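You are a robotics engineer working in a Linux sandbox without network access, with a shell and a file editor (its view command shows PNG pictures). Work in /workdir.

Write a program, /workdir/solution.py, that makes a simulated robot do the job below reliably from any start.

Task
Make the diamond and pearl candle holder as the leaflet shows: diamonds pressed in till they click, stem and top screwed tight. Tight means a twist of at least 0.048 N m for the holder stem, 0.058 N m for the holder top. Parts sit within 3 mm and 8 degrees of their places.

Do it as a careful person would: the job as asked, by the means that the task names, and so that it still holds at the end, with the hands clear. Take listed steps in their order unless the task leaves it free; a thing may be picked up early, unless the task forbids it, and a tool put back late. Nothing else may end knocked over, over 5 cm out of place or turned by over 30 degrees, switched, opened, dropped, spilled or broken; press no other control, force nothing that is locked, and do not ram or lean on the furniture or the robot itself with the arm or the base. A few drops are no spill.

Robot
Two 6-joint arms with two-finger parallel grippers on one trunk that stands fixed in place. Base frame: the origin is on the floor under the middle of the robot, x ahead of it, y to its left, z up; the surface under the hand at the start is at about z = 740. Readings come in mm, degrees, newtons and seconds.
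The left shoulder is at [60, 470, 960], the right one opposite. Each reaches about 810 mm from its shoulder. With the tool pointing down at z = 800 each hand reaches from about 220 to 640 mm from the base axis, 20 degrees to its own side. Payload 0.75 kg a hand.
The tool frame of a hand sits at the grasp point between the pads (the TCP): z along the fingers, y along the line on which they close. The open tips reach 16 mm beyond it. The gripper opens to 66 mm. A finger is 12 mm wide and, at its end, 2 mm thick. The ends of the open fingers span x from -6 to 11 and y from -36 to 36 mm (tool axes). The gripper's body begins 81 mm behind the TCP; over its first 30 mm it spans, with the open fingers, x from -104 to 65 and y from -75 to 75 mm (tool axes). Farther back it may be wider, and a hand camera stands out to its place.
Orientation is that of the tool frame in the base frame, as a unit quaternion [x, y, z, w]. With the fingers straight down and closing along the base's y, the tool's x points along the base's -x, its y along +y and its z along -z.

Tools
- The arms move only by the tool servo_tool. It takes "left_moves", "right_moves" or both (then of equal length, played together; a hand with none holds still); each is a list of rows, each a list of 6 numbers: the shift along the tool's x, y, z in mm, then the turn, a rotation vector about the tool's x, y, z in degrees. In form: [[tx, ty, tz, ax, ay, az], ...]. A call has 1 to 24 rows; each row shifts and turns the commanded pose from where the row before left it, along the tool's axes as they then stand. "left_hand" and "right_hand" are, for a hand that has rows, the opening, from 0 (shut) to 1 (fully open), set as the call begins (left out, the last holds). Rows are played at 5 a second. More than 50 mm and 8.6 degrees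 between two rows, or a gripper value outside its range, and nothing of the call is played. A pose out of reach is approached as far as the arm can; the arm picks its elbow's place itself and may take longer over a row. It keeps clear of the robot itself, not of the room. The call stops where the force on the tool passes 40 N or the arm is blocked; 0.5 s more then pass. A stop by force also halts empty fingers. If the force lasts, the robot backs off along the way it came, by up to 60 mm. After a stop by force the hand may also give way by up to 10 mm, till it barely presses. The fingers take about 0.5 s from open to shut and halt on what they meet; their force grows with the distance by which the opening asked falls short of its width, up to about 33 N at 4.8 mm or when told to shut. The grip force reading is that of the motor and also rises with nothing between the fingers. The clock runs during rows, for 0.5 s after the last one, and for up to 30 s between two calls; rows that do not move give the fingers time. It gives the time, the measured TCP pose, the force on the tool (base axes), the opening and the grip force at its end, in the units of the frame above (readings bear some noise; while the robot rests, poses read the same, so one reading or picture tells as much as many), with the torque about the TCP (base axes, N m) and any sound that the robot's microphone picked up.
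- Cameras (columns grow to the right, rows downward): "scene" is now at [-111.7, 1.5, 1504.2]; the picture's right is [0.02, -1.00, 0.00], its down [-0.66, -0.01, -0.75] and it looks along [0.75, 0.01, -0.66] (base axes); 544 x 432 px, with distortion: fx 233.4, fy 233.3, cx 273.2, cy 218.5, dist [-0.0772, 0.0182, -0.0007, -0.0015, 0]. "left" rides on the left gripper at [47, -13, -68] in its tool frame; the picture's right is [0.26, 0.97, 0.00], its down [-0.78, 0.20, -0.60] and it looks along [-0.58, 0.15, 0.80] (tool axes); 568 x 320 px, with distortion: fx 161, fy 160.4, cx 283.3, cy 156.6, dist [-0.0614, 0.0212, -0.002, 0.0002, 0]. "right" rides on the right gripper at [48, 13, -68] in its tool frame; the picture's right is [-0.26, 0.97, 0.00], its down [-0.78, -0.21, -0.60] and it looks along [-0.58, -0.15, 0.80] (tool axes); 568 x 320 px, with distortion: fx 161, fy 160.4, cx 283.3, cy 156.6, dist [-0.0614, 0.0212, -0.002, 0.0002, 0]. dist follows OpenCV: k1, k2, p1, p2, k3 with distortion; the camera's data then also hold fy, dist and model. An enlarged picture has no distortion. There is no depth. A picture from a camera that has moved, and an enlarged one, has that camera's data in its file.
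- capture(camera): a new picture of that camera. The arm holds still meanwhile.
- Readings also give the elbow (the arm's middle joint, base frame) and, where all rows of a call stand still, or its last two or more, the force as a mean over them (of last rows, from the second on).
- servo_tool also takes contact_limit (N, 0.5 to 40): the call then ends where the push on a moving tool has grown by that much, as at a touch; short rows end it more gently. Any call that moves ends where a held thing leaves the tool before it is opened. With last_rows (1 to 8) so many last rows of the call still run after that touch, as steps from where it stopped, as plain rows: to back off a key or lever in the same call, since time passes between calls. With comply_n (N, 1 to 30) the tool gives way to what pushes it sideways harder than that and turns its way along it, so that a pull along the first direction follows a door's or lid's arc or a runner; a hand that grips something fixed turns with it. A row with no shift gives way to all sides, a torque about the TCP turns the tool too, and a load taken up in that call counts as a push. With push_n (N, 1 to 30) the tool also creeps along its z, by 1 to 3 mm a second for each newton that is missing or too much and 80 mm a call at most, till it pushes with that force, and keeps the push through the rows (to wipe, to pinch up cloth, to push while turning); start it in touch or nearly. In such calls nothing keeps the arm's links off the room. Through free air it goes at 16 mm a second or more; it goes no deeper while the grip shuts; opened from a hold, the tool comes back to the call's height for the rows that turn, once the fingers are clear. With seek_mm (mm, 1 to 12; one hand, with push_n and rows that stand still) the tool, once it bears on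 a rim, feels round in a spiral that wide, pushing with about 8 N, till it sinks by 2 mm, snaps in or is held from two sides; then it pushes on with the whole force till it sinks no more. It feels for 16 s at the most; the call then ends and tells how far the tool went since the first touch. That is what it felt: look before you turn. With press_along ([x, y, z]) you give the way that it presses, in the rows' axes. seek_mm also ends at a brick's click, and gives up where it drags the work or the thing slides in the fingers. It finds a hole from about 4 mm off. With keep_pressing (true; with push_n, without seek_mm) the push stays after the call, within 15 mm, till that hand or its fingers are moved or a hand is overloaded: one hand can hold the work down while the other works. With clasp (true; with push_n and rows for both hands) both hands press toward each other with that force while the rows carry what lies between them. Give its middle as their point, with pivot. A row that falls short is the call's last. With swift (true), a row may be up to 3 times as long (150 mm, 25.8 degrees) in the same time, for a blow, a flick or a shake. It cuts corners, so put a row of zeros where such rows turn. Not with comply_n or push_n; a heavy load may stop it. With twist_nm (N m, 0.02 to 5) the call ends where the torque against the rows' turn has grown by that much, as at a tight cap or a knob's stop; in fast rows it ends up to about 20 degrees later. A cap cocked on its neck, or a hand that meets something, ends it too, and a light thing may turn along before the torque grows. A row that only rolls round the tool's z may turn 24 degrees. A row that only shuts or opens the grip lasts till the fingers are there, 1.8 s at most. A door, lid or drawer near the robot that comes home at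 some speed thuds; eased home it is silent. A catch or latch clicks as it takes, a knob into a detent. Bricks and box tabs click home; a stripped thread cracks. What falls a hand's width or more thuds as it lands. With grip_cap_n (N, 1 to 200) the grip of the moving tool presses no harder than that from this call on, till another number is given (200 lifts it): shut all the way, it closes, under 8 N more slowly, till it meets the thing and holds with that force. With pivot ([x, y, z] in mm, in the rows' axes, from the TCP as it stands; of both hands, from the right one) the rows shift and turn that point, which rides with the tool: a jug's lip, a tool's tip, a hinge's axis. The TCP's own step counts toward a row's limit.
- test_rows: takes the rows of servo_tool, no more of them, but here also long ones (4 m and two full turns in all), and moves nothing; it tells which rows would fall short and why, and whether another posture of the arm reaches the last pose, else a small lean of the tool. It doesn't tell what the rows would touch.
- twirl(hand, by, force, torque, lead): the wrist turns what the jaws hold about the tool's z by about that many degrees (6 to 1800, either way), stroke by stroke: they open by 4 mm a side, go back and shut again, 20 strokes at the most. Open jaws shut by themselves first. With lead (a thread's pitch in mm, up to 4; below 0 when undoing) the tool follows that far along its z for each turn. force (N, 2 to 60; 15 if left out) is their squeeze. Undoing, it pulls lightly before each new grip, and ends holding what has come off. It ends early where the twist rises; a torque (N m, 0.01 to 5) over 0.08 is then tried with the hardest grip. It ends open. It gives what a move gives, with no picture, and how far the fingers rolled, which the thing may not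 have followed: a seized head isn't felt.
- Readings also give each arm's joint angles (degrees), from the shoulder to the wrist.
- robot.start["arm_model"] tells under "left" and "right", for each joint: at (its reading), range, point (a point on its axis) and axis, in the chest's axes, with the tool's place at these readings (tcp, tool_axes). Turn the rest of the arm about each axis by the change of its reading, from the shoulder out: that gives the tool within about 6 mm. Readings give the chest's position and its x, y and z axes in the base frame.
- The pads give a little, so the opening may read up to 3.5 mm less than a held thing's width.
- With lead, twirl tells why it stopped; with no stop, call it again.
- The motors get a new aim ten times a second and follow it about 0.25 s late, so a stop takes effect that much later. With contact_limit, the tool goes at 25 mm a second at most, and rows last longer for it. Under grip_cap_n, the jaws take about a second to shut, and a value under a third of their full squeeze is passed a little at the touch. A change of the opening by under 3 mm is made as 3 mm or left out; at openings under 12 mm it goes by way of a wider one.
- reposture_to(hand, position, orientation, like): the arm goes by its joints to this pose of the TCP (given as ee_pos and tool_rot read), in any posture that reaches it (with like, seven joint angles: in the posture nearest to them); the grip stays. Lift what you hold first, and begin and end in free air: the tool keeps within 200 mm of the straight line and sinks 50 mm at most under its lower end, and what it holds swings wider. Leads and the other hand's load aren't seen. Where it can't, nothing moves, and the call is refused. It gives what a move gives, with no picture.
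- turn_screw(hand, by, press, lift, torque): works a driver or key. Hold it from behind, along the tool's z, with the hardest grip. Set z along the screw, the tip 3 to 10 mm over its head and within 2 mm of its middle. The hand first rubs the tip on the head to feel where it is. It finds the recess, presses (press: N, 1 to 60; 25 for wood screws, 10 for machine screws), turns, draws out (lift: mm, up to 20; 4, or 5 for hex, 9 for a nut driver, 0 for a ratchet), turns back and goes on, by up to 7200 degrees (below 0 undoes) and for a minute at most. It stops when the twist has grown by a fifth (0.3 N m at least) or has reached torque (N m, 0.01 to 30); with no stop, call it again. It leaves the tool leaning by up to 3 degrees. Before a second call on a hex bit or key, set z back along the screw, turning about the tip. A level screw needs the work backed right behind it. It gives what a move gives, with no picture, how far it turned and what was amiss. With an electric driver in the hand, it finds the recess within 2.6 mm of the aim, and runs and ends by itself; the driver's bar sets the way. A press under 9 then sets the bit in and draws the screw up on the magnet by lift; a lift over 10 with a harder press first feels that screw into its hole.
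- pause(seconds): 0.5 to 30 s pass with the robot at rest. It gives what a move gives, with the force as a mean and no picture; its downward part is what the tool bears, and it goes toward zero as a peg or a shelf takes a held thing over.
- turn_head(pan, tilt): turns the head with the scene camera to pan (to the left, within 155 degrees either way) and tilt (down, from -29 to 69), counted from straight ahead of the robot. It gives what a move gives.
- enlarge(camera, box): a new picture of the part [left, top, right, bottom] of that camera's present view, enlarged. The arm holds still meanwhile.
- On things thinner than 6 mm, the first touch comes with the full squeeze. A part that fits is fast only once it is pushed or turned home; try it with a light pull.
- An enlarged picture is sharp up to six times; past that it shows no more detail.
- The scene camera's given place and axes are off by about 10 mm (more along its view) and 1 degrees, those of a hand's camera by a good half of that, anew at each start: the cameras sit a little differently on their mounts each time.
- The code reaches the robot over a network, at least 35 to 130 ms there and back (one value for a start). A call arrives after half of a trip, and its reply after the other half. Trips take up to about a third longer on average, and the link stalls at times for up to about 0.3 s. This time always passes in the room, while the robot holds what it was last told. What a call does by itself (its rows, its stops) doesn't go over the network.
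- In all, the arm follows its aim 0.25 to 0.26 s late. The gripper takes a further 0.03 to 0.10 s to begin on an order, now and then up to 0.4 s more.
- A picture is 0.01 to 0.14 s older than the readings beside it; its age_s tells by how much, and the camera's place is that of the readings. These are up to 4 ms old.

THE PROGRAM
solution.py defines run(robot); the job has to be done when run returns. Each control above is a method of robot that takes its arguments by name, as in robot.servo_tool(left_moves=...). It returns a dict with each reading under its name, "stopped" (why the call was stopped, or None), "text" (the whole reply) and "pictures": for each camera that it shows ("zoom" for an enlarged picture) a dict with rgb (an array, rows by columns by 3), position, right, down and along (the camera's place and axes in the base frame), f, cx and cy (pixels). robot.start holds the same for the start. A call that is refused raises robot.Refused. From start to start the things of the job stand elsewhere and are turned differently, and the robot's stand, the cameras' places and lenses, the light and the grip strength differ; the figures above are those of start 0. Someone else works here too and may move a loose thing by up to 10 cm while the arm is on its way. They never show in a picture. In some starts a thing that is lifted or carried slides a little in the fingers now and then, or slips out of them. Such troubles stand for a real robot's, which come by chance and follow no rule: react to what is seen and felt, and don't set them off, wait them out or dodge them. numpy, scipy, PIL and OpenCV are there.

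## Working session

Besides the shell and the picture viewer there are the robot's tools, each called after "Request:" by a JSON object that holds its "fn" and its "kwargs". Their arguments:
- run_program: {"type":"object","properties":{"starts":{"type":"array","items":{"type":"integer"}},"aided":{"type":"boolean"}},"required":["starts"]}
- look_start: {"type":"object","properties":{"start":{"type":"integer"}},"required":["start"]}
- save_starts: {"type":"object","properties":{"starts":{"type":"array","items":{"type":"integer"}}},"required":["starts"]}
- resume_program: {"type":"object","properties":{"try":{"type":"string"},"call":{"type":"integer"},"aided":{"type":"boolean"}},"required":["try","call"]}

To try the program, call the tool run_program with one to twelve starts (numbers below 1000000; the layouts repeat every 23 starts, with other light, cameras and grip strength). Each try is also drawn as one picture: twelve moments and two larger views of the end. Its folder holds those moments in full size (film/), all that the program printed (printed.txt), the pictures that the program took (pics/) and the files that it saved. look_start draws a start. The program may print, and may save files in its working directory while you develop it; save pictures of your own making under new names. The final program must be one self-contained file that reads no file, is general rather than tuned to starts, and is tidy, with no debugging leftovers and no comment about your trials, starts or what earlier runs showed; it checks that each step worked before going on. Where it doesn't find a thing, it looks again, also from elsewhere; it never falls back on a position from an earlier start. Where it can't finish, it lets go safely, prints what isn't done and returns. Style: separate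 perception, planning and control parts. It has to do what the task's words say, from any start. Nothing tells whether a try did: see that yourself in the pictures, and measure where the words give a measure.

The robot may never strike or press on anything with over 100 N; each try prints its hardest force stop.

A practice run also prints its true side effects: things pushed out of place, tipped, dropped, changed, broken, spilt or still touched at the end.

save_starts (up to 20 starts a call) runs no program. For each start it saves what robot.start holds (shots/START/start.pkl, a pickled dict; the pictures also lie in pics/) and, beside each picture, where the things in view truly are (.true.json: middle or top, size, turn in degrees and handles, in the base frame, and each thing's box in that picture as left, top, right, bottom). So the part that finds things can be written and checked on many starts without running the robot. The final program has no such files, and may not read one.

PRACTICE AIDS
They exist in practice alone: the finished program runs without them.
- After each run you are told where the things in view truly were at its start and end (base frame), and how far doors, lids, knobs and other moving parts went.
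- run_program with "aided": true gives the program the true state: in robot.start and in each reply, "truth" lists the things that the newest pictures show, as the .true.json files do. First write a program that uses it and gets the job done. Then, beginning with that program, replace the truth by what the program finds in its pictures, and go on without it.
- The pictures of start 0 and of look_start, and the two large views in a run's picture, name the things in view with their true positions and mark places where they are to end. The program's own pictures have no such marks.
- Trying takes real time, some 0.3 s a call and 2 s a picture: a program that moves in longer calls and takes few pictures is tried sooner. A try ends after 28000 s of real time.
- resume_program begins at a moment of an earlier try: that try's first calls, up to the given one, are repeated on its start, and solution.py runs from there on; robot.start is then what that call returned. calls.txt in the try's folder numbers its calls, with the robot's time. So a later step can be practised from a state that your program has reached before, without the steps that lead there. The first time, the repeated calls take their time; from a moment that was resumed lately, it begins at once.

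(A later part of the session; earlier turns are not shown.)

```bash
cd /workdir; cat src/22_parts.py; cat dev/devrun.py; cat dev/x39.py; cat dev/f.sh
```

```text
# ======================================================================================
# The things of the job
# ======================================================================================


@dataclass(eq=False)
class Stand:
    name: str
    half: tuple

    @cached_property
    def shape(self):
        x, y, z = self.half
        return Shape([box((-x, x), (-y, y), (0, 2 * z))], contrast=1, spacing=4.0)

    def solid(self, T):
        return Solid(shifted(T, Z * self.half[2]), self.half)


DIAMOND_STAND = Stand("diamond stand", (84.65, 79.65, 7.5))
PEARL_STAND = Stand("pearl stand", (99.6, 99.6, 6.0))
STANDS = (DIAMOND_STAND, PEARL_STAND)
STAND_HOLES = box((-55, -5, 5, 55), (-52, 0, 52), (15,))  # of the diamond stand, whichever way round it is


@dataclass(eq=False)
class Kind:
    """A kind of part: a body of revolution whose z axis points up in the finished holder."""

    name: str
    shape: Shape
    bulk: list
    rests: tuple  # tilts of its axis in which it stays on a table
    leans: tuple  # other tilts in which it may be found
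    width: float  # the opening that the fingers read when they hold it
    grips: tuple  # where to hold it, best first: a height on its axis and a depth along the tool's z
    slant: float  # how far the hand may lean to mount it
    squeeze: float = 200.0
    hue: str = ""
    two_ended: bool = False
    ball: bool = False

    @cached_property
    def spheres(self):
        return np.vstack([solid.spheres() for solid in self.bulk])

    @cached_property
    def radius(self):
        return float((np.linalg.norm(self.spheres[:, :3], axis=1) + self.spheres[:, 3]).max())

    def height(self, tilt):
        """Of its origin over the plane on which it lies with that tilt."""
        return float((self.spheres[:, 3] - self.spheres[:, :3] @ heading(0, tilt)).max())

    def orientations(self, step):
        """Ways in which it may lie, so close together that its far end moves by about `step` between them."""
        if self is FOOT:
            return [rotation(Z * spin) for spin in np.arange(0, 60, math.degrees(step / RING))]
        return [turn_onto(Z, heading(azimuth, tilt)) for tilt in self.rests + self.leans
                for azimuth in np.linspace(0, 360, 1 + int(2 * np.pi * self.radius * heading(0, tilt)[0] / step), False)]


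RING = 31.0
SOCKETS = circle(RING, 0, 6)[:, :2]
DIAMOND_PROFILE = np.array([(5.5, 9.85), (9.7, 7.3), (11, 4.5), (11, -2.85), (7.95, -6.5), (3.75, -11)])
CROWN = 10.5  # a little over the top of a diamond that has yet to be pressed in
PEARL_PROFILE = [(12 * math.cos(a), 12 * math.sin(a)) for a in np.linspace(-1.03, 1.03, 11)]

FOOT = Kind(
    "holder foot",
    Shape([lathe([(47.2, 0), (50.35, 4), (47.1, 8)], 48)],
          [Rim(r, 17.5, 1, tuple(c)) for c in SOCKETS for r in (8.75, 6.45)] + [Rim(8.8, 17.5, 1), Rim(5.7, 17.5, 1)],
          spacing=1.5),
    [rod(50, 0, 8)] + [rod(8.8, 7, 17.5, centre=c) for c in [(0, 0), *SOCKETS]],
    rests=(0,), leans=(), width=16.6, grips=(), slant=0)
DIAMOND = Kind(
    "diamond",
    Shape([lathe(DIAMOND_PROFILE, 10), lathe([(3.5, -11), (3.5, -16.4), (2.9, -17)], 16)],
          [Rim(2.9, -17, -1), Rim(5.3, 9.85, 1)], spacing=0.7, quiet=2.5),
    [rod(10.6, -9.4, 9.9, 8.5), rod(3.5, -17, -8)],
    rests=(63, 90, 180), leans=(0, 30, 115, 140), width=20.0, grips=((0.8, 8), (0.8, 10), (0.8, 11.5)), slant=34,
    ball=True)
SET_DIAMOND = replace(DIAMOND, shape=Shape([lathe(DIAMOND_PROFILE[:-1] * [0.98, 1], 24)]))  # whatever its spin
STEM = Kind(
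    "holder stem",
    Shape([lathe([(9.05, -37), (9.05, -27.1)], 24), lathe([(3.9, -27.1), (3.9, 43.5), (2.9, 44.5)], 16)],
          [Rim(9.05, -27.1, 1), Rim(2.9, 44.5, 1)], spacing=1.0),
    [rod(3.9, -44.5, 44.5), rod(9, -37, -27)],
    rests=(94,), leans=(0, 80, 105), width=6.7, grips=((24, 8), (24, 12), (10, 12.5)), slant=66)
WHITE_PEARL = Kind(
    "white pearl",
    Shape([lathe(PEARL_PROFILE)], [Rim(5.8, 10.3 * face, face, inset=0.5) for face in (1, -1)], spacing=0.8),
    [rod(11.7, -10.3, 10.3, 9)],
    rests=(0, 67, 90), leans=(22, 45), width=21.8, grips=((0, 8), (0, 10), (0, 11.5)), slant=32, hue="cream",
    two_ended=True, ball=True)
PINK_PEARL = replace(WHITE_PEARL, name="pink pearl", hue="pink")
TOP = Kind(
    "holder top",
    Shape([lathe([(23, -3.7), (23, 23.5)], 40)],
          [Rim(23, 23.5, 1), Rim(20.6, 23.5, 1), Rim(21, -4.5, 1), Rim(26.4, -6, 1), Rim(8.2, -10.7, 1),
           Rim(4.25, -10.7, 1)]),
    [rod(8.3, -24, -7), rod(26.4, -7, -3.7), rod(23, -4, 24)],
    rests=(0, 45, 97, 180), leans=(20, 65), width=45.1, grips=((14, 6), (14, 10), (10, 10)), slant=30, squeeze=15)
BAND = Kind(
    "pearl band",
    Shape([lathe([(25.8, -6.5), (28.3, -4.5), (28.3, 4.5), (25.8, 6.5)], 40)],
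          [Rim(23.7, 6.5, 1), Rim(23.7, -6.5, 1), Rim(23.7, 6.5, -1), Rim(23.7, -6.5, -1)]),
    [rod(28.3, -6.7, 6.7, bore=23.7)],
    rests=(0,), leans=(10, 20, 30, 90), width=55.9, grips=((0, 9), (0, 10.5), (0, 12)), slant=22, squeeze=12,
    hue="cream", two_ended=True)
CANDLE = Kind(
    "candle",
    Shape([lathe([(17.2, -19.75), (18, -19), (18, 19), (17.2, 19.75)], 40), lathe([(1.5, 21), (4, 26), (0.6, 35)], 12)],
          [Rim(17.2, 19.75, 1), Rim(17.2, -19.75, -1)], spacing=1.0),
    [rod(18, -19.75, 19.75), rod(4, 19, 35)],
    rests=(0, 90), leans=(20, 45, 70, 110), width=34.8, grips=((16, 12), (8, 10), (0, 10)), slant=22, squeeze=12,
    hue="purple")


@dataclass(eq=False)
class Part:
    kind: Kind
    T: np.ndarray

    @property
    def position(self):
        return self.T[:3, 3]

    @property
    def axis(self):
        return self.T[:3, 2]

    def moved(self, T):
        return Part(self.kind, T @ self.T)

    def solids(self, padding=0.0):
        return [solid.moved(self.T, padding) for solid in self.kind.bulk]

    def spheres(self):
        return np.c_[transform(self.T, self.kind.spheres[:, :3]), self.kind.spheres[:, 3]]

    def lowest(self):
        spheres = self.spheres()
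        return float((spheres[:, 2] - spheres[:, 3]).min())

    def outline(self, margin=0.0):
        """Points whose convex hull holds the part."""
        spheres = self.spheres()
        return np.vstack([spheres[:, :3] + way * (spheres[:, 3:] + margin) for way in (X, Y, Z, -X, -Y, -Z)])


@dataclass(eq=False)
class Seat(Part):
    """A part's place in the foot's frame."""

    mouth: float  # height at which the part's lower end first meets the holder
    proud: float  # how far above its place the part is let go

    @property
    def entry(self):
        """How far above its place the part first meets the holder."""
        return self.mouth + self.kind.height(0) - self.T[2, 3]


DIAMOND_SEATS = [Seat(DIAMOND, pose(position=(*centre, 26.5)), 17.5, 1.3) for centre in SOCKETS]
STEM_SEAT, *PEARL_SEATS, TOP_SEAT, BAND_SEAT, CANDLE_SEAT = (
    Seat(kind, pose(position=Z * height), mouth, proud) for kind, height, mouth, proud in (
        (STEM, 54.2, 17.5, 3.8),
        (WHITE_PEARL, 38.0, 99.0, 1.5),
        (PINK_PEARL, 59.0, 99.0, 1.5),
        (WHITE_PEARL, 80.0, 99.0, 1.5),
        (TOP, 114.0, 99.0, 3.7),
        (BAND, 117.0, 138.0, 1.5),
        (CANDLE, 129.75, 138.0, 1.2),
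    ))
SEATS = [*DIAMOND_SEATS, STEM_SEAT, *PEARL_SEATS, TOP_SEAT, BAND_SEAT, CANDLE_SEAT]  # in the leaflet's order


@dataclass
class Thread:
    """How a part is screwed on."""

    running: np.ndarray  # where its origin lies in the tool's frame while it is run home
    tightening: np.ndarray  # and while it is tightened, for which the stem is held by its collar
    width: float  # the opening that the fingers read in that second grip
    gap: float  # the opening between strokes
    squeeze: float
    push: float  # keeps the foot from turning along
    snug: float  # the twist, in N m, at which its tightening goes over to small steps


THREADS = {
    STEM: Thread(np.array([PAD_MIDDLE, 0, 21]), np.array([4.0, 0, -17.5]), 16.6, 24, 200, 12, 0.07),
    TOP: Thread(np.array([0.0, 0, 21]), np.array([0.0, 0, 21]), 45.1, 60, 20, 10, 0.09),
}
PITCH = 1.25
# Twists at the wrist, in N m: of a part that has run home, the least that counts as tight, and the one aimed at.
# The last two allow for the wrist's own friction on top of what the task asks.
SEATED, TIGHT, FIRM = 0.05, 0.11, 0.15


@dataclass
class Scene:
    """What is known to be on the table."""

    stands: dict
    walls: list
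    foot: Part = None
    displaced: bool = False  # the foot has been found in a new place, and it is not yet known which way round
    mounted: dict = field(default_factory=dict)  # for each seat that is taken, how far its part has yet to go down
    loose: list = field(default_factory=list)
    pegs: list = field(default_factory=list)
    dismissed: list = field(default_factory=list)  # parts that a closer look did not bear out
    misses: list = field(default_factory=list)  # tool poses of grasps that have failed

    def fittings(self):
        """The mounted parts, in the foot's frame."""
        return [Part(seat.kind, shifted(seat.T, Z * max(proud, 0))) for seat, proud in self.mounted.items()]

    def holder(self):
        return [self.foot] + [part.moved(self.foot.T) for part in self.fittings()] if self.foot else []

    def solids(self, without=(), padding=3.0):
        parts = [part for part in self.loose if part not in without]
        holder = [] if self.foot in without else self.holder()
        return (self.walls + self.pegs + [stand.solid(T) for stand, T in self.stands.items()]
                + [solid for part in parts for solid in part.solids(padding)]
                + [solid for part in holder for solid in part.solids()])

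    def level(self, point):
        """Height of the table or stand under a point."""
        tops = [TABLE + 2 * stand.half[2] for stand, T in self.stands.items()
                if np.all(np.abs(transform(inverse(T), point)[:2]) < stand.half[:2])]
        return max(tops, default=TABLE)

    def room(self, points, without=()):
        """How far some points are from the nearest thing."""
        return np.min([solid.distance(points) for solid in self.solids(without)], axis=0)

    def ruled_out(self, part):
        return (any(other.kind is part.kind and math.dist(other.position, part.position) < 12 for other in self.dismissed)
                or sum(math.dist(T[:3, 3], part.position) < 30 for T in self.misses) > 2)

    def misses_like(self, T):
        steps = [difference(T, other) for other in self.misses]
        return sum(np.linalg.norm(step[:3]) < 25 and np.linalg.norm(step[3:]) < 15 for step in steps)

    def place(self, seat):
        return transform(self.foot.T, seat.position)

    def free_seats(self, kind):
        return [seat for seat in SEATS if seat.kind is kind and seat not in self.mounted]




# ---------------- development wrapper
import os as _os, io as _io, traceback as _tb
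_R=None; _n=[0]; _t0=_time.process_time(); _w0=_time.time()
def P(*a):
    global _out
    if _out is None: _out=open('o.txt','w')
    print('[%d]'%(_R.n+_R.base) if _R else '',*a,file=_out,flush=True)
_NAMES={'holder foot':'holder foot','white pearl':'large white pearl','pink pearl':'large pink pearl','pearl band':'pearl band','candle':'votive candle','diamond':'large diamond','holder stem':'holder stem','holder top':'holder top'}
_OFF={'holder foot':-9,'diamond':3.6,'candle':-7.6}
def _truth(part,T):
    c=T[:3,3]-T[:3,2]*_OFF.get(part.kind.name,0); o=[t for t in _R.fresh or [] if t['name']==_NAMES[part.kind.name]]
    if not o: return ''
    t=min(o,key=lambda t:np.linalg.norm(np.array(t['centre'])-c))
    return 'err %s truetilt %s'%((c-np.array(t['centre'])).round(1),t['tilt'])+(' yawerr %.0f'%wrap(azimuth_of(T[:3,0])-t['yaw'],60) if part.kind is FOOT else '')
def _draw(name,views,shape,T,T0=None):
    ims=[]
    for v in views:
        im=cv2.resize(v.rgb[...,::-1],None,fx=1,fy=1)
        for U,c in((T0,(0,0,255)),(T,(0,255,0))):
            if U is None: continue
            for u in visible_contour(v,shape,U).pixels[::2]: cv2.circle(im,tuple(np.rint(u*16).astype(int)),10,c,-1,cv2.LINE_AA,4)
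        ims.append(im)
    _os.makedirs('fits',exist_ok=True); cv2.imwrite('fits/%04d_%s.jpg'%(_R.n+_R.base,name.split()[0]),np.hstack(ims))
def trace_fit(name,fit,part,views,frame=np.eye(4)):
    T=frame@fit.T
    P(name,'sup %.2f n %d'%(fit.support,fit.count),'at',T[:3,3].round(1),'tilt %.0f'%angle_between(T[:3,2],Z),'moved',(fit.T[:3,3]-part.position).round(1),'%.0f deg'%angle_between(fit.T[:3,2],part.axis),_truth(part,T))
    _draw(name,views,part.kind.shape,T)
    _os.makedirs('cases',exist_ok=True)
    _dump((name,fit,Part(part.kind,part.T.copy()),views,_J.scene,_R.fresh,[a.held for a in _J.rig.arms]),'cases/%04d_%s.pkl'%(_R.n+_R.base,name.split()[0]),True)
def trace_trouble(t): P('TROUBLE',t,'' if isinstance(t,Trouble) else _tb.format_exc())
def trace_view(v):
    _os.makedirs('fits',exist_ok=True); cv2.imwrite('fits/%04d_map.jpg'%(_R.n+_R.base),v.rgb[...,::-1])
    _os.makedirs('cases',exist_ok=True); _dump((v,_J.scene,_R.whole if v.camera=='scene' else _R.fresh),'cases/%04d_map.pkl'%(_R.n+_R.base),True)
def trace_truth(name,arm,T,point=(0,0,0)):
    P(name,'miss',arm.miss(T,point).round(1),'F',_R.readings[arm.side+'_force'],'gap',arm.gap,_R.readings['stopped'] or '')
def trace_turn(name,arm,reply):
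    extra=''
    if _R.truth is not None:
        _R.capture(camera='scene'); t={u['name']:u for u in _R.fresh}; f=t.get('holder foot')
        extra=' '.join('%s %s yaw %.0f t%s'%(k[7:],t[k]['centre'],wrap(t[k]['yaw']-(f['yaw'] if f and k!='holder foot' else 0)),t[k]['tilt']) for k in('holder foot','holder stem','holder top') if k in t and t[k]['centre'][0]<430)
    P(name,arm.pose[:3,3].round(1),'F',reply[arm.side+'_force'],'Mz',reply[arm.side+'_wrist_torque'][2],'gap',arm.gap,(reply['stopped'] or '')[:60],extra)
def _singletons():
    d={('g',k):v for k,v in globals().items() if isinstance(v,(type,Kind,Stand))and getattr(v,'__module__',None)==Kind.__module__}
    d.update({('seat',i):s for i,s in enumerate(SEATS)}); d['robot']=_R; return d
class _Pk(_pickle.Pickler):
    def persistent_id(s,o): return s.ids.get(id(o))
    def reducer_override(s,o):
        if isinstance(o,Search): return (type(None),())
        if isinstance(o,View):
            st={k:v for k,v in o.__dict__.items() if k not in('gray','gradient','grain','sharpness')}
            st['rgb']=None if not s.rgb else ('png',cv2.imencode('.png',o.rgb)[1].tobytes()); return (object.__new__,(View,),st)
        return NotImplemented
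class _Un(_pickle.Unpickler):
    def persistent_load(s,k): return _singletons()[k]
def _dump(o,f,rgb=False):
    with open(f,'wb') as h: p=_Pk(h); p.ids={id(v):k for k,v in _singletons().items()}; p.rgb=rgb; p.dump(o)
def trace_step(job):
    k=len(job.steps); P('=== STEP',14-k,job.steps[0] and job.steps[0].name,'t %.0f cpu %.0f wall %.0f'%(_R.time,_time.process_time()-_t0,_time.time()-_w0))
    _dump((job,_R.n+_R.base,_R.readings),'step%02d.pkl'%(14-k))
class Logged2(Logged):
    base=0; fresh=None; whole=None
    def __getattr__(s,name):
        call=Logged.__getattr__(s,name)
        def f(**kw):
            r=call(**kw)
            if name in('capture','enlarge'): s.fresh=r.get('truth')
            else: s.readings=r
            if name=='capture': s.whole=r.get('truth')
            return r
        return f
_run=run
def run(robot):
    global _R,_J
    _R=Logged2(robot); _R.readings=robot.start
    if RESUME and robot.start.get('time',1)>0:
        _J,_R.base,_=_Un(open('/workdir/runs/'+RESUME,'rb')).load()
    else: _J=Job(_R)
    try: _J.run()
    except Exception: P(_tb.format_exc()); raise
    P('END t %.0f cpu %.0f wall %.0f'%(_R.time,_time.process_time()-_t0,_time.time()-_w0),'left',len(_J.steps))
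# drop injection for starts >= 23 and < 46
_S=int(_os.getcwd().split('start')[-1].split('_')[0]); _rng=np.random.default_rng(_S)
_DROPS={}
if 23<=_S<69:
    _names=['diamond','holder stem','white pearl','pink pearl','holder top','pearl band','candle']
    for _k in _rng.choice(7,4,replace=False): _DROPS[_names[_k]]=int(_rng.integers(1,5))
_ga=Logged2.__getattr__
def _getattr(s,name):
    call=_ga(s,name)
    if name!='servo_tool': return call
    def f(**kw):
        for arm in _J.rig.arms:
            rows=kw.get(arm.side+'_moves')
            if rows and len(rows)>=4 and arm.holds() and arm.held.kind.name in _DROPS and np.abs(rows).max()>3:
                k=arm.held.kind.name; _DROPS[k]-=1
                if _DROPS[k]<=0:
                    del _DROPS[k]; n=int(_rng.integers(2,len(rows)))
                    call(**{**kw,arm.side+'_moves':rows[:n]})
                    P('DROP',k,'at',arm.held.moved(s.readings and _J.rig.calibration.true_pose(arm.side,read_pose(s.readings,arm.side),np.array(s.readings[arm.side+'_joint angles'])[Kinematics.JOINTS])).position)
                    call(**{arm.side+'_moves':[STILL]*2,arm.side+'_hand':min(1,(arm.gap+14)/66)})
                    r=dict(call(**{arm.side+'_moves':[STILL]*5,arm.side+'_hand':0}))
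                    r['stopped']='the held thing has left the tool'; return r
        return call(**kw)
    return f
Logged2.__getattr__=_getattr
f () 
{ 
    awk -F'[][]' -v a=$2 -v b=$3 '$2>=a && $2<=b' runs/$1/o.txt | grep -v "found\|\] holder" | cut -c1-${4:-190}
}
flt () 
{ 
    grep -v "\] grasp\|shut\|reach reach\|found [^d]\|as pearl\|over miss\|\] holder (" | sed -E 's/ +/ /g; s/truetilt/tt/; s/0 deg //' | cut -c1-135
}
```

```bash
cd /workdir; cat src/30_survey.py src/35_closeups.py; cat dev/devlib.py; cat dev/ev.py
```

```text
# ======================================================================================
# Perception: the whole table, from the head's camera
# ======================================================================================

WORK_AREA = ((240.0, 800.0), (-590.0, 590.0))
TILES = [box((x - 140, x + 140), (y - 155, y + 155), (TABLE + 10,)) for x in (350, 610) for y in (420, 140, -140, -420)]
MAP_SCALE = 1.25  # pixels per millimetre of the table
LEAST_SHARE = 0.11  # of an outline that has to match for a closer look to be worth while


def overhead(whole, tiles):
    """Joins the head camera's pictures into one that looks straight down from the same eye."""
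    (near, far), (right, left) = WORK_AREA
    x, y, z = whole.eye
    rows, columns = int((far - near) * MAP_SCALE), int((left - right) * MAP_SCALE)
    view = View({"rgb": np.zeros((rows, columns, 3), np.uint8), "position": whole.eye, "right": -Y, "down": -X,
                 "along": -Z, "f": (z - TABLE) * MAP_SCALE, "cx": (left - y) * MAP_SCALE,
                 "cy": (far - x) * MAP_SCALE}, "scene")
    view.stated, view.turn = whole.stated, inverse(whole.T) @ view.T
    points = view.on_plane(np.dstack(np.meshgrid(np.arange(columns), np.arange(rows))), TABLE).astype(np.float32)
    base = sample(whole.rgb, whole.project(points)).astype(np.float32)
    total, weight = 1e-3 * base, np.full((rows, columns, 1), 1e-3, np.float32)
    for tile in tiles:
        pixels = tile.project(points)
        border = np.minimum(pixels - 2, [tile.width - 3, tile.height - 3] - pixels).min(2)
        inside = border > 0
        colours = sample(tile.rgb, pixels)[inside].astype(np.float32)
        share = np.minimum(border[inside], 40)[:, None] ** 2 / 400
        total[inside] += share * colours * np.median(base[inside] / np.maximum(colours, 1), 0)
        weight[inside] += share
    view.rgb = np.clip(total / weight, 0, 255).astype(np.uint8)
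    return view


def find_stands(view):
    """The fits of the two dark stands, by kind, as far as they are seen."""
    found = {}
    for darkness in (0.42, 0.33, 0.52):
        for pixels in blobs(opened(view.gray < darkness * np.median(view.gray), 6), 12000 * MAP_SCALE**2):
            centre, _, angle = cv2.minAreaRect(view.on_plane(pixels, TABLE + 7)[:, :2].astype(np.float32))
            options = [(fit_shape([view], kind.shape, flat_pose(*centre, angle + turn), (1.5, 1.5, 5, 15, 15, 15),
                                  (10, 6, 4, 2.5, 1.5)), kind) for kind in STANDS for turn in (0, 90)]
            fit, kind = max(options, key=lambda option: option[0].support - abs(option[0].T[2, 3] - TABLE) / 150)
            if fit.support > (found[kind].support if kind in found else 0.5):
                found[kind] = fit
        if len(found) == len(STANDS):
            break
    return found


def balanced(view):
    """The picture in units of the table's colour, smoothed a little."""
    rgb = cv2.GaussianBlur(view.rgb, (0, 0), 0.8).astype(np.float32)
    table = view.gray[::4, ::4] > 0.6 * np.percentile(view.gray, 80)
    return rgb / np.median(rgb[::4, ::4][table], 0)


def hue_masks(view):
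    red, green, blue = cv2.split(balanced(view) + 0.02)
    return {
        "purple": (blue > 1.17 * green) & (red > 1.05 * green) & (blue > 0.55),
        "pink": (red > 1.3 * green) & (red > 1.1 * blue) & (blue > 0.85 * green) & (red > 0.45),
        "cream": (red > np.where(red > 1.04 * blue, 0.9, 1.2)) & (red < 1.2 * green) & (blue > 0.7 * red),
        "tan": (red > 1.45 * blue) & (green > 1.15 * blue) & (red > 0.5),
    }


def find_leaflet(view):
    """A box that holds the leaflet, or None."""
    red, _, blue = cv2.split(balanced(view))
    paper = opened(closed(red > np.where(red > 1.07 * blue, 1.05, 1.4), 6), 9)
    pieces = [pixels for pixels in blobs(paper, 900 * MAP_SCALE**2) if pixels[:, 1].min() < 10]
    if not pieces:
        return None
    corners = view.on_plane(cv2.convexHull(np.vstack(pieces).astype(np.int32))[:, 0], TABLE)
    yaw = min(np.arange(-40, 40, 0.5), key=lambda yaw: (corners.mean(0) - corners).dot(heading(yaw)).max())
    depth, across = corners @ heading(yaw), corners @ heading(yaw + 90)
    edge = across[depth < depth.min() + 25]
    middle = heading(yaw) * (depth.min() + 97) + heading(yaw + 90) * (edge.min() + edge.max()) / 2
    return Solid(shifted(flat_pose(*middle[:2], yaw), Z * 150), (100, max(np.ptp(edge) / 2, 420 - np.ptp(edge) / 2) + 12, 150))


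class Search:
    """Looks for parts in one wide picture, striking out whatever it has accounted for."""

    def __init__(self, view, scene):
        self.view, self.scene, self.hues = view, scene, hue_masks(view)
        self.scale = view.scale(view.on_plane(np.array([view.width, view.height]) / 2, TABLE))
        self.edges = EdgeMap(view, min(MAP_SCALE / self.scale, 1.0))
        self.open, self.matches = np.ones((view.height, view.width), bool), {}
        for wall in scene.walls:
            points = transform(wall.T, box(*[np.linspace(-h, h, 21) for h in wall.half]))
            if len(ahead := points[unit(points - view.eye) @ view.T[:3, 2] > 0.35]):
                self.strike(grown(silhouette(view, ahead), 3 * self.scale))
        outlines = np.zeros((view.height, view.width), np.uint8)
        for stand, T in scene.stands.items():
            seen = fit_shape([view], stand.shape, T, (0.3, 0.3, 1, 5, 5, 1), (5, 3, 2)).T
            corners = transform(seen, stand.shape.solids[0])
            cv2.polylines(outlines, [hull(view, corners), hull(view, corners[1::2])], True, 1, int(5 * self.scale))
        self.edges.erase(outlines > 0)
        marked = (view.sharpness > 3.6) & (outlines == 0) | self.hues["purple"] | self.hues["pink"]
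        self.busy = opened(closed(marked & self.open, 9 * self.scale), 2 * self.scale)

    def strike(self, mask):
        self.open &= ~mask
        self.edges.erase(mask)
        self.matches = {key: found for key, found in self.matches.items()
                        if not any(mask[inside].any() for _, _, inside in found)}

    def account_for(self, part):
        pieces = [part.outline(1.5)] if part.kind is not STEM else [
            transform(part.T, corners * [1.4, 1.4, 1.02]) for corners in STEM.shape.solids]
        for points in pieces:
            self.strike(silhouette(self.view, points))

    def best(self, kind):
        """The likeliest place of a part of some kind: how well it matches there, and the part."""
        found, mask = [], self.busy & self.open
        if kind is FOOT:
            mask = opened(mask, 30 * self.scale)
        elif kind is STEM:  # it may be cut in two where it crosses the edge of a stand
            mask = grown(mask, 5 * self.scale)
        for pixels in blobs(mask, 3 * kind.radius * self.scale**2):
            if kind.hue:
                pixels = pixels[self.hues[kind.hue][pixels[:, 1], pixels[:, 0]]]
            if len(pixels) > 40 * self.scale**2 and np.ptp(pixels, axis=0).max() > kind.radius * self.scale:
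                key = kind, pixels.tobytes()
                self.matches[key] = self.matches.get(key) or self.match(kind, pixels)
                found += self.matches[key]
        found = [match for match in found if not self.scene.ruled_out(match[1])]
        return max(found, key=lambda match: match[0], default=(0.0, None))[:2]

    def match(self, kind, pixels):
        view, found = self.view, []
        places = view.on_plane(pixels, TABLE + min(kind.radius, 20))
        middle, span = (places.min(0) + places.max(0)) / 2, np.ptp(places, axis=0) / 2
        span = np.full(2, 18.0) if kind is FOOT else span + (6 if kind.ball else 0.3 * kind.radius)
        shifts = box(*[np.arange(-s, s, 1 / MAP_SCALE) for s in span[:2]], (0,))
        poses = [pose(R, view.on_plane(view.project(middle), TABLE + kind.height(angle_between(R[:, 2], Z))))
                 for R in kind.orientations({FOOT: 4, STEM: 8}.get(kind, 18))]
        poses = [T for _, _, T in match_shape([self.edges], kind.shape, poses, shifts)]
        poses = poses[:2] + [T for T in poses[2:] if T[2, 2] > 0.99][:1]
        for _, share, T in match_shape([self.edges], kind.shape, poses, box(grid(8, 0.8), grid(8, 0.8), (0,))):
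            pixel, upright = view.project(T[:3, 3]), T[2, 2] > 0.99
            level = self.scene.level(view.on_plane(pixel, T[2, 3] + 12))
            if upright and kind in (DIAMOND, STEM):
                level, share = max(level - 7.5, TABLE), share * (1.5 if kind is STEM and level > TABLE else 1)
            T = pose(T[:3, :3], view.on_plane(pixel, T[2, 3] + level - TABLE))
            part = Part(kind, fit_shape([view], kind.shape, T, (3, 3, 3, 3, 3, 0.5), (3, 2, 1.5), self.struck).T)
            inside = np.nonzero(silhouette(view, part.outline()))
            if len(inside[0]):
                fill = (self.hues[kind.hue] if kind.hue else self.busy)[inside].mean() / (0.6 if kind.ball else 0.2)
                found.append((share * min(fill, 1.0) * self.open[inside].mean(), part, inside))
        return found

    def struck(self, view, points):
        pixels = np.clip(np.rint(view.project(points)).astype(int), 0, [view.width - 1, view.height - 1])
        return ~self.open[pixels[:, 1], pixels[:, 0]]

    def candidates(self, kind, most, least=LEAST_SHARE):
        """Up to so many likely parts of some kind, the likeliest first."""
        for _ in range(most):
            share, part = self.best(kind)
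            trace("  found", kind.name, round(share, 2), part and part.position)
            if share < least:
                break
            self.account_for(part)
            yield part

    def loose_parts(self, held):
        """The parts that are neither mounted nor, by their kinds, held."""
        for part in self.scene.holder():
            self.account_for(part)
        return [part for kind in (CANDLE, PINK_PEARL, BAND, TOP, STEM, WHITE_PEARL, DIAMOND)
                for part in self.candidates(kind, len(self.scene.free_seats(kind)) - held.count(kind))]

    def pegs(self):
        spots = [self.view.on_plane(pixels.mean(0), TABLE + 17)
                 for pixels in blobs(self.hues["tan"] & self.open, 20 * self.scale**2)]
        return [rod(5.5, TABLE, TABLE + 20.5, centre=spot[:2]) for spot in spots if self.scene.level(spot) > TABLE]


# ======================================================================================
# Perception: exact poses, from the hands' cameras
# ======================================================================================

SURE = 0.4  # share of an outline that has to lie on edges for a part to count as seen
CLEAR = 0.6  # with that share there is no need to look for a better fit


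def edge_maps(views, point, cell):
    return [EdgeMap(view, min(1 / (cell * view.scale(point)), 1.0)) for view in views]


def grid(span, step):
    return np.arange(-round(span / step), round(span / step) + 1) * step


def directions(step):
    """Unit vectors all round, about that many degrees apart."""
    return [heading(azimuth, tilt) for tilt in np.arange(0, 180.1, step)
            for azimuth in np.linspace(0, 360, 1 + int(360 * heading(0, tilt)[0] / step), False)]


def spins(kind):
    """Turns about its own axis after which a part looks different."""
    return [pose(rotation(Z * spin)) for spin in ((0, 9, 18, 27) if kind is DIAMOND else (0,))]


def blocked(eye, points, solids):
    """Which points some solids hide."""
    length = np.linalg.norm(eye - points, axis=1)
    rays, hidden = (eye - points) / length[:, None], np.zeros(len(points), bool)
    for solid in solids:
        size = math.hypot(solid.half[0], solid.half[2]) + solid.padding + 1
        offset = solid.T[:3, 3] - points
        along = (offset * rays).sum(1)
        near = np.nonzero((offset**2).sum(1) - along**2 < size**2)[0]
        steps = np.clip(along[near, None] + grid(size, 2.5), 0.5, length[near, None])
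        samples = points[near, None] + rays[near, None] * steps[..., None]
        hidden[near] |= (solid.distance(samples.reshape(-1, 3)).reshape(steps.shape) < 1.0).any(1)
    return hidden


@dataclass
class Group:
    """The shape of some parts that are joined, as far as they and other parts leave it in sight."""

    parts: list
    others: list
    quiet: float = 0.0

    def contour(self, view, T):
        eye, pieces = transform(inverse(T), view.eye), []
        for part in self.parts:
            contour = part.kind.shape.contour(view, T @ part.T)
            contour.points = transform(part.T, contour.points)
            screens = [solid for other in self.parts + self.others if other is not part for solid in other.solids()]
            pieces.append(contour.where(~blocked(eye, contour.points, screens)))
        return Contour(*map(np.concatenate, zip(*[vars(piece).values() for piece in pieces])))


def measure_part(views, part, scene, span=21.0):
    """The fit of a part that is only roughly placed, from views in different directions."""
    kind, cell = part.kind, float(np.clip(part.kind.radius / 30, 0.55, 1.0))
    shifts = box(grid(span, cell * 1.3), grid(span, cell * 1.3), grid(18, 1.0))
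    places = part.position + shifts
    solids = [stand.solid(T) for stand, T in scene.stands.items()]
    solids += [solid for other in scene.holder() for solid in other.solids() if kind.ball]
    room = np.min([places[:, 2] - TABLE] + [solid.distance(places) for solid in solids], axis=0)
    shifts = shifts[room >= min(min(map(kind.height, kind.rests)), 10, room.max()) - 4]
    poses = [pose(R, part.position) for R in kind.orientations(max(4.2, kind.radius / 7))]
    matches = [T for _, _, T in match_shape(edge_maps(views, part.position, cell), kind.shape, poses, shifts)]
    by_tilt = {round(T[2, 2], 2): T for T in reversed(matches)}
    starts, turning = [*by_tilt.values(), *matches[1:3]], 10.0
    holes = transform(scene.stands[DIAMOND_STAND], STAND_HOLES)
    if kind in (DIAMOND, STEM) and np.linalg.norm((holes - matches[0][:3, 3])[:, :2], axis=1).min() < 4:
        starts, turning = [by_tilt[1.0]], 0.3
    doubt, reaches = (turning, turning, 10, 3, 3, 3), np.array([3, 2, 1.3, 1]) * cell
    return max((fit_shape(views, kind.shape, T @ spin, doubt, reaches) for T in starts for spin in spins(kind)),
               key=lambda fit: fit.merit)


def recognise(views, part):
    """The kind of a part that has been fitted; the small round ones may be taken for each other."""
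    if part.kind is DIAMOND:
        pearl = fit_shape(views, Shape(WHITE_PEARL.shape.solids), pose(position=part.position), LOOSE, (2, 1.3, 0.8, 0.55))
        trace("  as pearl", round(pearl.support, 2))
        if pearl.support < 0.75:
            return DIAMOND
    elif not part.kind.ball:
        return part.kind
    red, green, _ = np.median(views[0].rgb[silhouette(views[0], part.outline(-3))], axis=0)
    return PINK_PEARL if red > 1.28 * green else WHITE_PEARL


def confirm_part(view, part, others=(), spread=(1.5, 1.5, 0.5)):
    """The fit of a part that is expected at a certain pose, give or take so many millimetres."""
    shape = Group([Part(part.kind, np.eye(4))], [other.moved(inverse(part.T)) for other in others])
    shifts = box(*[grid(2.5 * along, 0.6) for along in spread])
    T = match_shape(edge_maps([view], part.position, 0.6), shape, [part.T], shifts)[0][2]
    doubt = (1, 1, 8, *spread)
    return max((fit_shape([view], shape, T @ spin, doubt, (1.5, 1, 0.7), prior=part.T @ spin) for spin in spins(part.kind)),
               key=lambda fit: fit.merit)


def measure_held(view, held):
    """The fit, in the tool's frame, of a part between the fingers, which may have slid or swung there."""
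    kind, pads, R = held.kind, pose(position=(PAD_MIDDLE, 0, 9)), view.hand[:3, :3]
    expected = view.hand @ held.T
    edges = edge_maps([view], expected[:3, 3], 0.6)

    def swung(angles):
        return [view.hand @ pads @ pose(rotation(Y * angle)) @ inverse(pads) @ held.T for angle in angles]

    def fitted(T):
        sideways, doubt = 8.0 if kind.ball else 2.0, np.zeros((6, 6))
        doubt[:3, :3] = R @ np.diag([sideways, 6.0, sideways]) ** 2 @ R.T + 64 * np.outer(T[:3, 2], T[:3, 2])
        doubt[3:, 3:] = R @ np.diag([2.5, 0.6 if kind.ball else 1.0, 2.5]) ** 2 @ R.T
        return [fit_shape([view], kind.shape, T @ spin, doubt, (2, 1.3, 0.9, 0.6, 0.5)) for spin in spins(kind)]

    shifts = np.vstack([unit([1, 0, 0.55]) * slide + Y * side for slide in grid(8, 0.5) for side in grid(1, 0.5)])
    matches = match_shape(edges, kind.shape, swung(grid(18, 3)), shifts @ R.T)
    start = max(matches, key=lambda m: m[0] - 0.005 * abs(m[0]) * angle_between(m[2][:3, 2], expected[:3, 2]))[2]
    fit = max(fitted(start) + fitted(expected), key=lambda fit: fit.merit)
    if fit.support < CLEAR or kind.hue and kind.ball:
        anyhow = [axis_pose(fit.T[:3, 3], axis) for axis in directions(13)] if kind.ball else swung(grid(90, 4))
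        others = [other for match in match_shape(edges, kind.shape, anyhow, shifts @ R.T)[:5] for other in fitted(match[2])]
        fit = max([fit] + [other for other in others if other.merit > fit.merit + 15], key=lambda fit: fit.merit)
    return replace(fit, T=inverse(view.hand) @ fit.T)


def measure_holder(view, T, fittings, others=(), span=8.0, turn=3.0):
    """The fit of the foot with all that is mounted on it; it may have moved and turned by up to so much."""
    parts = [Part(SET_DIAMOND, part.T) if part.kind is DIAMOND else part for part in fittings]
    shape = Group([Part(FOOT, np.eye(4))] + parts, [other.moved(inverse(T)) for other in others])
    levels, doubt = ((0,), (0.01, 0.01, 3, 3, 3, 0.8)) if view.hand is None else ((-3, 0, 3), (0.3, 0.3, 3, 3, 3, 1.5))
    poses = [flattened(T) @ pose(rotation(Z * angle), Z * level) for angle in grid(turn, 3) for level in levels]
    shifts = box(grid(span, 0.8), grid(span, 0.8), (0,))
    starts = [match[2] for match in match_shape(edge_maps([view], T[:3, 3], 0.8), shape, poses, shifts)[:3]]
    fits = [fit_shape([view], shape, start, doubt, (3, 2, 1.4, 1, 0.7, 0.7)) for start in starts + [flattened(T)]]
    return max(fits, key=lambda fit: fit.merit)


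import pickle as _pickle, time as _time
np.set_printoptions(precision=2,suppress=True,linewidth=200)
DOWN=np.diag([-1.,1,-1])
def ori(yaw=0,pitch=0,roll=0): return rotation([0,0,yaw])@DOWN@rotation([0,pitch,0])@rotation([roll,0,0])
_out=None
def P(*a):
    global _out
    if _out is None: _out=open('o.txt','w')
    print(*a,file=_out,flush=True)
def trace(*a): P(*a)
def _strip(r):
    r=dict(r); r['pictures']={k:{a:b for a,b in p.items() if a!='rgb'} for k,p in (r.get('pictures') or {}).items()}; return r
class Logged:
    def __init__(s,robot):
        s._r=robot; s.start=robot.start; s.Refused=robot.Refused; s._f=open('log.pks','wb'); s.n=0; s.last=robot.start; s.truth=robot.start.get('truth'); s.time=0
        _pickle.dump(('start',{},_strip(robot.start)),s._f)
    def __getattr__(s,name):
        def call(**kw):
            s.n+=1
            try: r=getattr(s._r,name)(**kw)
            except s.Refused as e:
                _pickle.dump((name,kw,str(e)),s._f); s._f.flush(); raise
            _pickle.dump((name,kw,_strip(r)),s._f); s._f.flush(); s.last=r; s.time=r.get('time',s.time)
            if r.get('truth') is not None: s.truth=r['truth']
            return r
        return call
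# sounds, stops and largest forces of runs
exec(open('/workdir/dev/lib.py').read())
import collections
for run in sorted(glob.glob('/workdir/runs/'+sys.argv[1])):
    L=load_log(run.split('/')[-1]); c=collections.Counter(); fm=(0,0); odd=[]
    for i,(n,kw,r) in enumerate(L):
        if not isinstance(r,dict): odd.append((i,'REFUSED',r[:60])); continue
        h=r.get('heard')
        if h:
            c[str(h)]+=1
            if 'snap' not in str(h): odd.append((i,h))
        if r.get('stopped'):
            if 'torque' in r['stopped']: c['torque']+=1
            else: odd.append((i,r['stopped'][:90]))
        for s in SIDES:
            if s+'_force' in r: fm=max(fm,(round(float(np.linalg.norm(r[s+'_force']))),i))
    print(run[-11:],dict(c),'maxF',fm,odd[:6])
```

```bash
cd /workdir; python3 dev/ev.py '039*' 2>&1 | cut -c1-400 | head -80
```

```text
039_start11 {'snap': 6, 'torque': 4} maxF (24, 125) []
039_start17 {'snap': 6, 'torque': 3} maxF (28, 272) []
039_start23 {'snap': 6, 'pop': 1, 'torque': 4, 'thud': 1} maxF (35, 151) [(153, 'pop'), (1056, 'thud'), (1152, 'stopped in row 5 (right hand): the held thing left the tool; the commanded pose is now the')]
039_start24 {'snap': 6, 'torque': 4, 'thud': 2} maxF (27, 290) [(596, 'thud'), (903, 'thud')]
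039_start26 {'snap': 6, 'torque': 1} maxF (25, 340) []
039_start28 {'snap': 6, 'pop': 1, 'torque': 3} maxF (30, 306) [(483, 'pop')]
/039_start7 {'snap': 6, 'torque': 3} maxF (29, 310) []
/039_start9 {'snap': 6, 'torque': 3} maxF (24, 354) []
```

```bash
cd /workdir; . dev/f.sh; f 039_start23 1020 1200 | flt | head -70; grep -n "DROP\|TROUBLE\|STEP" runs/039_start23/o.txt | cut -c1-150
```

```text
[1020] held sup 0.90 n 116 at [359. 24.5 785.1] tilt 1 moved [0.1 0.1 0.1] 1 deg err [ 4. -0.5 0.1] tt 1
[1022] holder sup 0.59 n 771 at [315.9 -33.4 739. ] tilt 0 moved [ 1.1 1.3 -1. ] err [ 3.8 -1.5 -1. ] tt 0 yawerr -0
[1024] in miss [ 0.3 0.9 -6.3] F [1.2, -0.9, 2.1] gap 21.9 
[1025] down miss [-0.9 -0.3 0.1] F [1.2, 0.4, 4.2] gap 21.9 
[1031] holder sup 0.57 n 852 at [315.3 -33.8 740.2] tilt 0 moved [-0.6 -0.3 1.2] err [ 3.3 -1.8 0.2] tt 0 yawerr -0
[1032] sits sup 0.86 n 141 at [314.9 -33.6 778.3] tilt 1 moved [-0.4 0.1 0.1] 1 deg err [ 2.9 -1.6 0.3] tt 0
[1032] === STEP 9 pink pearl t 1620 cpu 247 wall 1845
[1046] inspect pink pearl sup 0.94 n 313 at [ 442.8 -326.5 763.1] tilt 0 moved [-0.9 1.7 0.8] 2 deg err [ 1.8 -1.5 1.1] tt 0
[1048] confirm sup 0.93 n 165 at [ 443. -326.7 763.2] tilt 1 moved [ 0.2 -0.2 0.1] err [ 2. -1.7 1.2] tt 0
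[1054] held sup 0.95 n 114 at [263.2 -91.5 785.7] tilt 0 moved [-0.2 0.2 -0.2] err [ 3.2 -1.5 0.7] tt 1
[1055] DROP pink pearl at [263.39 -90.2 862.32]
[1057] TROUBLE moving the right arm: the held thing has left the tool 
[1073] inspect pink pearl sup 0.82 n 313 at [263.4 -90.6 751. ] tilt 1 moved [0.5 1.5 0.9] 2 deg err [ 3.4 -1.6 1. ] tt 0
[1075] confirm sup 0.89 n 164 at [263.4 -90.6 750.8] tilt 0 moved [ 0.1 0. -0.2] 1 deg err [ 3.4 -1.6 0.8] tt 0
[1081] held sup 0.87 n 119 at [353.1 -98.8 787.9] tilt 3 moved [-0.1 -0.1 -0. ] 2 deg err [ 3.1 -1.8 -0.1] tt 1
[1083] holder sup 0.57 n 717 at [315.8 -34.7 738.7] tilt 1 moved [ 0.7 0.2 -1.3] 1 deg err [ 3.8 -2.5 -1.3] tt 0 yawerr -1
[1085] in miss [ 0.5 0.6 -7.4] F [-0.9, 1.4, 2.4] gap 21.9 
[1086] down miss [-0.1 -0.1 -0. ] F [-0.1, 0.5, 2.8] gap 21.9 
[1092] holder sup 0.52 n 880 at [315.4 -34.2 739.7] tilt 0 moved [-0.4 0.5 1.1] 1 deg err [ 3.5 -2.2 -0.3] tt 0 yawerr -0
[1093] sits sup 0.93 n 138 at [315.9 -33.9 799. ] tilt 1 moved [0. 0. 0.3] 1 deg err [ 3.9 -1.9 0. ] tt 0
[1093] === STEP 10 white pearl t 1705 cpu 266 wall 1929
[1107] inspect white pearl sup 0.82 n 313 at [ 524.1 -368.8 763.2] tilt 1 moved [-1.3 1.9 1.1] 1 deg err [ 2.1 -0.8 1.2] tt 0
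[1109] confirm sup 0.99 n 164 at [ 524.3 -369.1 763.1] tilt 1 moved [ 0.1 -0.3 -0.1] err [ 2.3 -1.1 1.1] tt 0
[1115] held sup 0.86 n 112 at [ 313.9 -112.3 783.5] tilt 0 moved [ 0.3 0.1 -0.1] err [ 2.9 -1.3 0.5] tt 1
[1117] holder sup 0.61 n 735 at [315.7 -33.8 740.5] tilt 0 moved [0.6 1.1 0.5] err [ 3.6 -1.8 0.5] tt 0 yawerr -0
[1119] in miss [-0.1 0.7 -6.1] F [1.0, -0.1, 3.0] gap 21.3 
[1120] down miss [0.2 0.4 1.4] F [0.2, 0.9, 2.9] gap 21.3 
[1126] holder sup 0.53 n 926 at [315.6 -33.6 740. ] tilt 0 moved [-0. 0.2 -0.5] err [ 3.6 -1.6 0. ] tt 0 yawerr -0
[1127] sits sup 0.83 n 133 at [315.7 -33. 820.5] tilt 1 moved [-0. 0.6 0.5] 1 deg err [ 3.7 -1. 0.5] tt 0
[1127] === STEP 11 holder top t 1750 cpu 277 wall 1977
[1141] inspect holder top sup 0.78 n 1404 at [ 568.6 -269.5 775.9] tilt 0 moved [-0.2 1.2 0.1] err [ 2.6 -1.5 -0.1] tt 0
[1144] confirm sup 0.68 n 702 at [ 568.6 -269.5 775.3] tilt 0 moved [ 0. 0. -0.6] err [ 2.6 -1.5 -0.7] tt 0
[1148] DROP holder top at [ 569.11 -269.43 784.54]
[1150] TROUBLE lifting the holder top: the held thing has left the tool 
[1152] TROUBLE moving the right arm: stopped in row 5 (right hand): the held thing left the tool; the commanded pose is now the measure
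[1167] inspect holder top sup 0.79 n 1056 at [ 556.4 -303.8 776.1] tilt 1 moved [-0.4 1.4 0.1] err [ 2.4 -1.8 0.1] tt 0
[1171] confirm sup 0.67 n 702 at [ 556.4 -303.8 775.3] tilt 0 moved [-0. -0.1 -0.8] err [ 2.4 -1.8 -0.7] tt 0
[1177] held sup 0.52 n 582 at [ 308.6 -202.6 802.1] tilt 5 moved [-0.2 0.1 4.9] 5 deg err [ 2.6 -1.6 0.1] tt 2
[1179] holder sup 0.62 n 318 at [315.1 -34.3 738.7] tilt 1 moved [-0.1 0.6 -1.3] 1 deg err [ 3.2 -2.2 -1.3] tt 0 yawerr -0
[1184] in miss [2.8 2.3 1. ] F [0.9, 2.3, 14.8] gap 44.1 
[1193] in miss [ 0.5 0.3 -5.4] F [0.0, -0.1, 8.5] gap 44.1 
[1194] down miss [ 0.6 0.1 -0.3] F [1.1, 3.0, 15.1] gap 44.1 
[1200] holder sup 0.49 n 1564 at [315.6 -34. 740.4] tilt 0 moved [0.5 0.3 1.6] 1 deg err [ 3.6 -2. 0.4] tt 0 yawerr -0
1:[0] === STEP 0 None t 0 cpu 0 wall 0
22:[68] === STEP 1 diamond t 150 cpu 8 wall 113
56:[113] DROP diamond at [322.71 -65.03 786.59]
57:[115] TROUBLE moving the left arm: the held thing has left the tool 
86:[156] === STEP 2 diamond t 293 cpu 33 wall 272
121:[205] === STEP 3 diamond t 371 cpu 48 wall 375
154:[254] === STEP 4 diamond t 458 cpu 71 wall 474
186:[306] === STEP 5 diamond t 574 cpu 113 wall 612
227:[387] TROUBLE the diamond does not go into its place 
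253:[435] TROUBLE the diamond does not go into its place 
287:[521] TROUBLE the diamond does not go into its place 
313:[596] TROUBLE the diamond does not go into its place 
337:[640] === STEP 6 diamond t 1004 cpu 162 wall 1131
369:[702] TROUBLE the diamond does not go into its place 
394:[760] TROUBLE the diamond does not go into its place 
429:[825] === STEP 7 holder stem t 1278 cpu 207 wall 1471
458:[898] TROUBLE reaching for the holder stem: something is in the way 
487:[973] === STEP 8 white pearl t 1534 cpu 230 wall 1751
500:[993] DROP white pearl at [ 459.82 -256.72  780.33]
501:[995] TROUBLE lifting the white pearl: the held thing has left the tool 
521:[1032] === STEP 9 pink pearl t 1620 cpu 247 wall 1845
534:[1055] DROP pink pearl at [263.39 -90.2  862.32]
535:[1057] TROUBLE moving the right arm: the held thing has left the tool 
554:[1093] === STEP 10 white pearl t 1705 cpu 266 wall 1929
572:[1127] === STEP 11 holder top t 1750 cpu 277 wall 1977
582:[1148] DROP holder top at [ 569.11 -269.43  784.54]
583:[1150] TROUBLE lifting the holder top: the held thing has left the tool 
584:[1152] TROUBLE moving the right arm: stopped in row 5 (right hand): the held thing left the tool; the commanded pose is now the measured one 
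626:[1269] === STEP 12 pearl band t 2007 cpu 303 wall 2325
642:[1303] === STEP 13 candle t 2064 cpu 319 wall 2392
```

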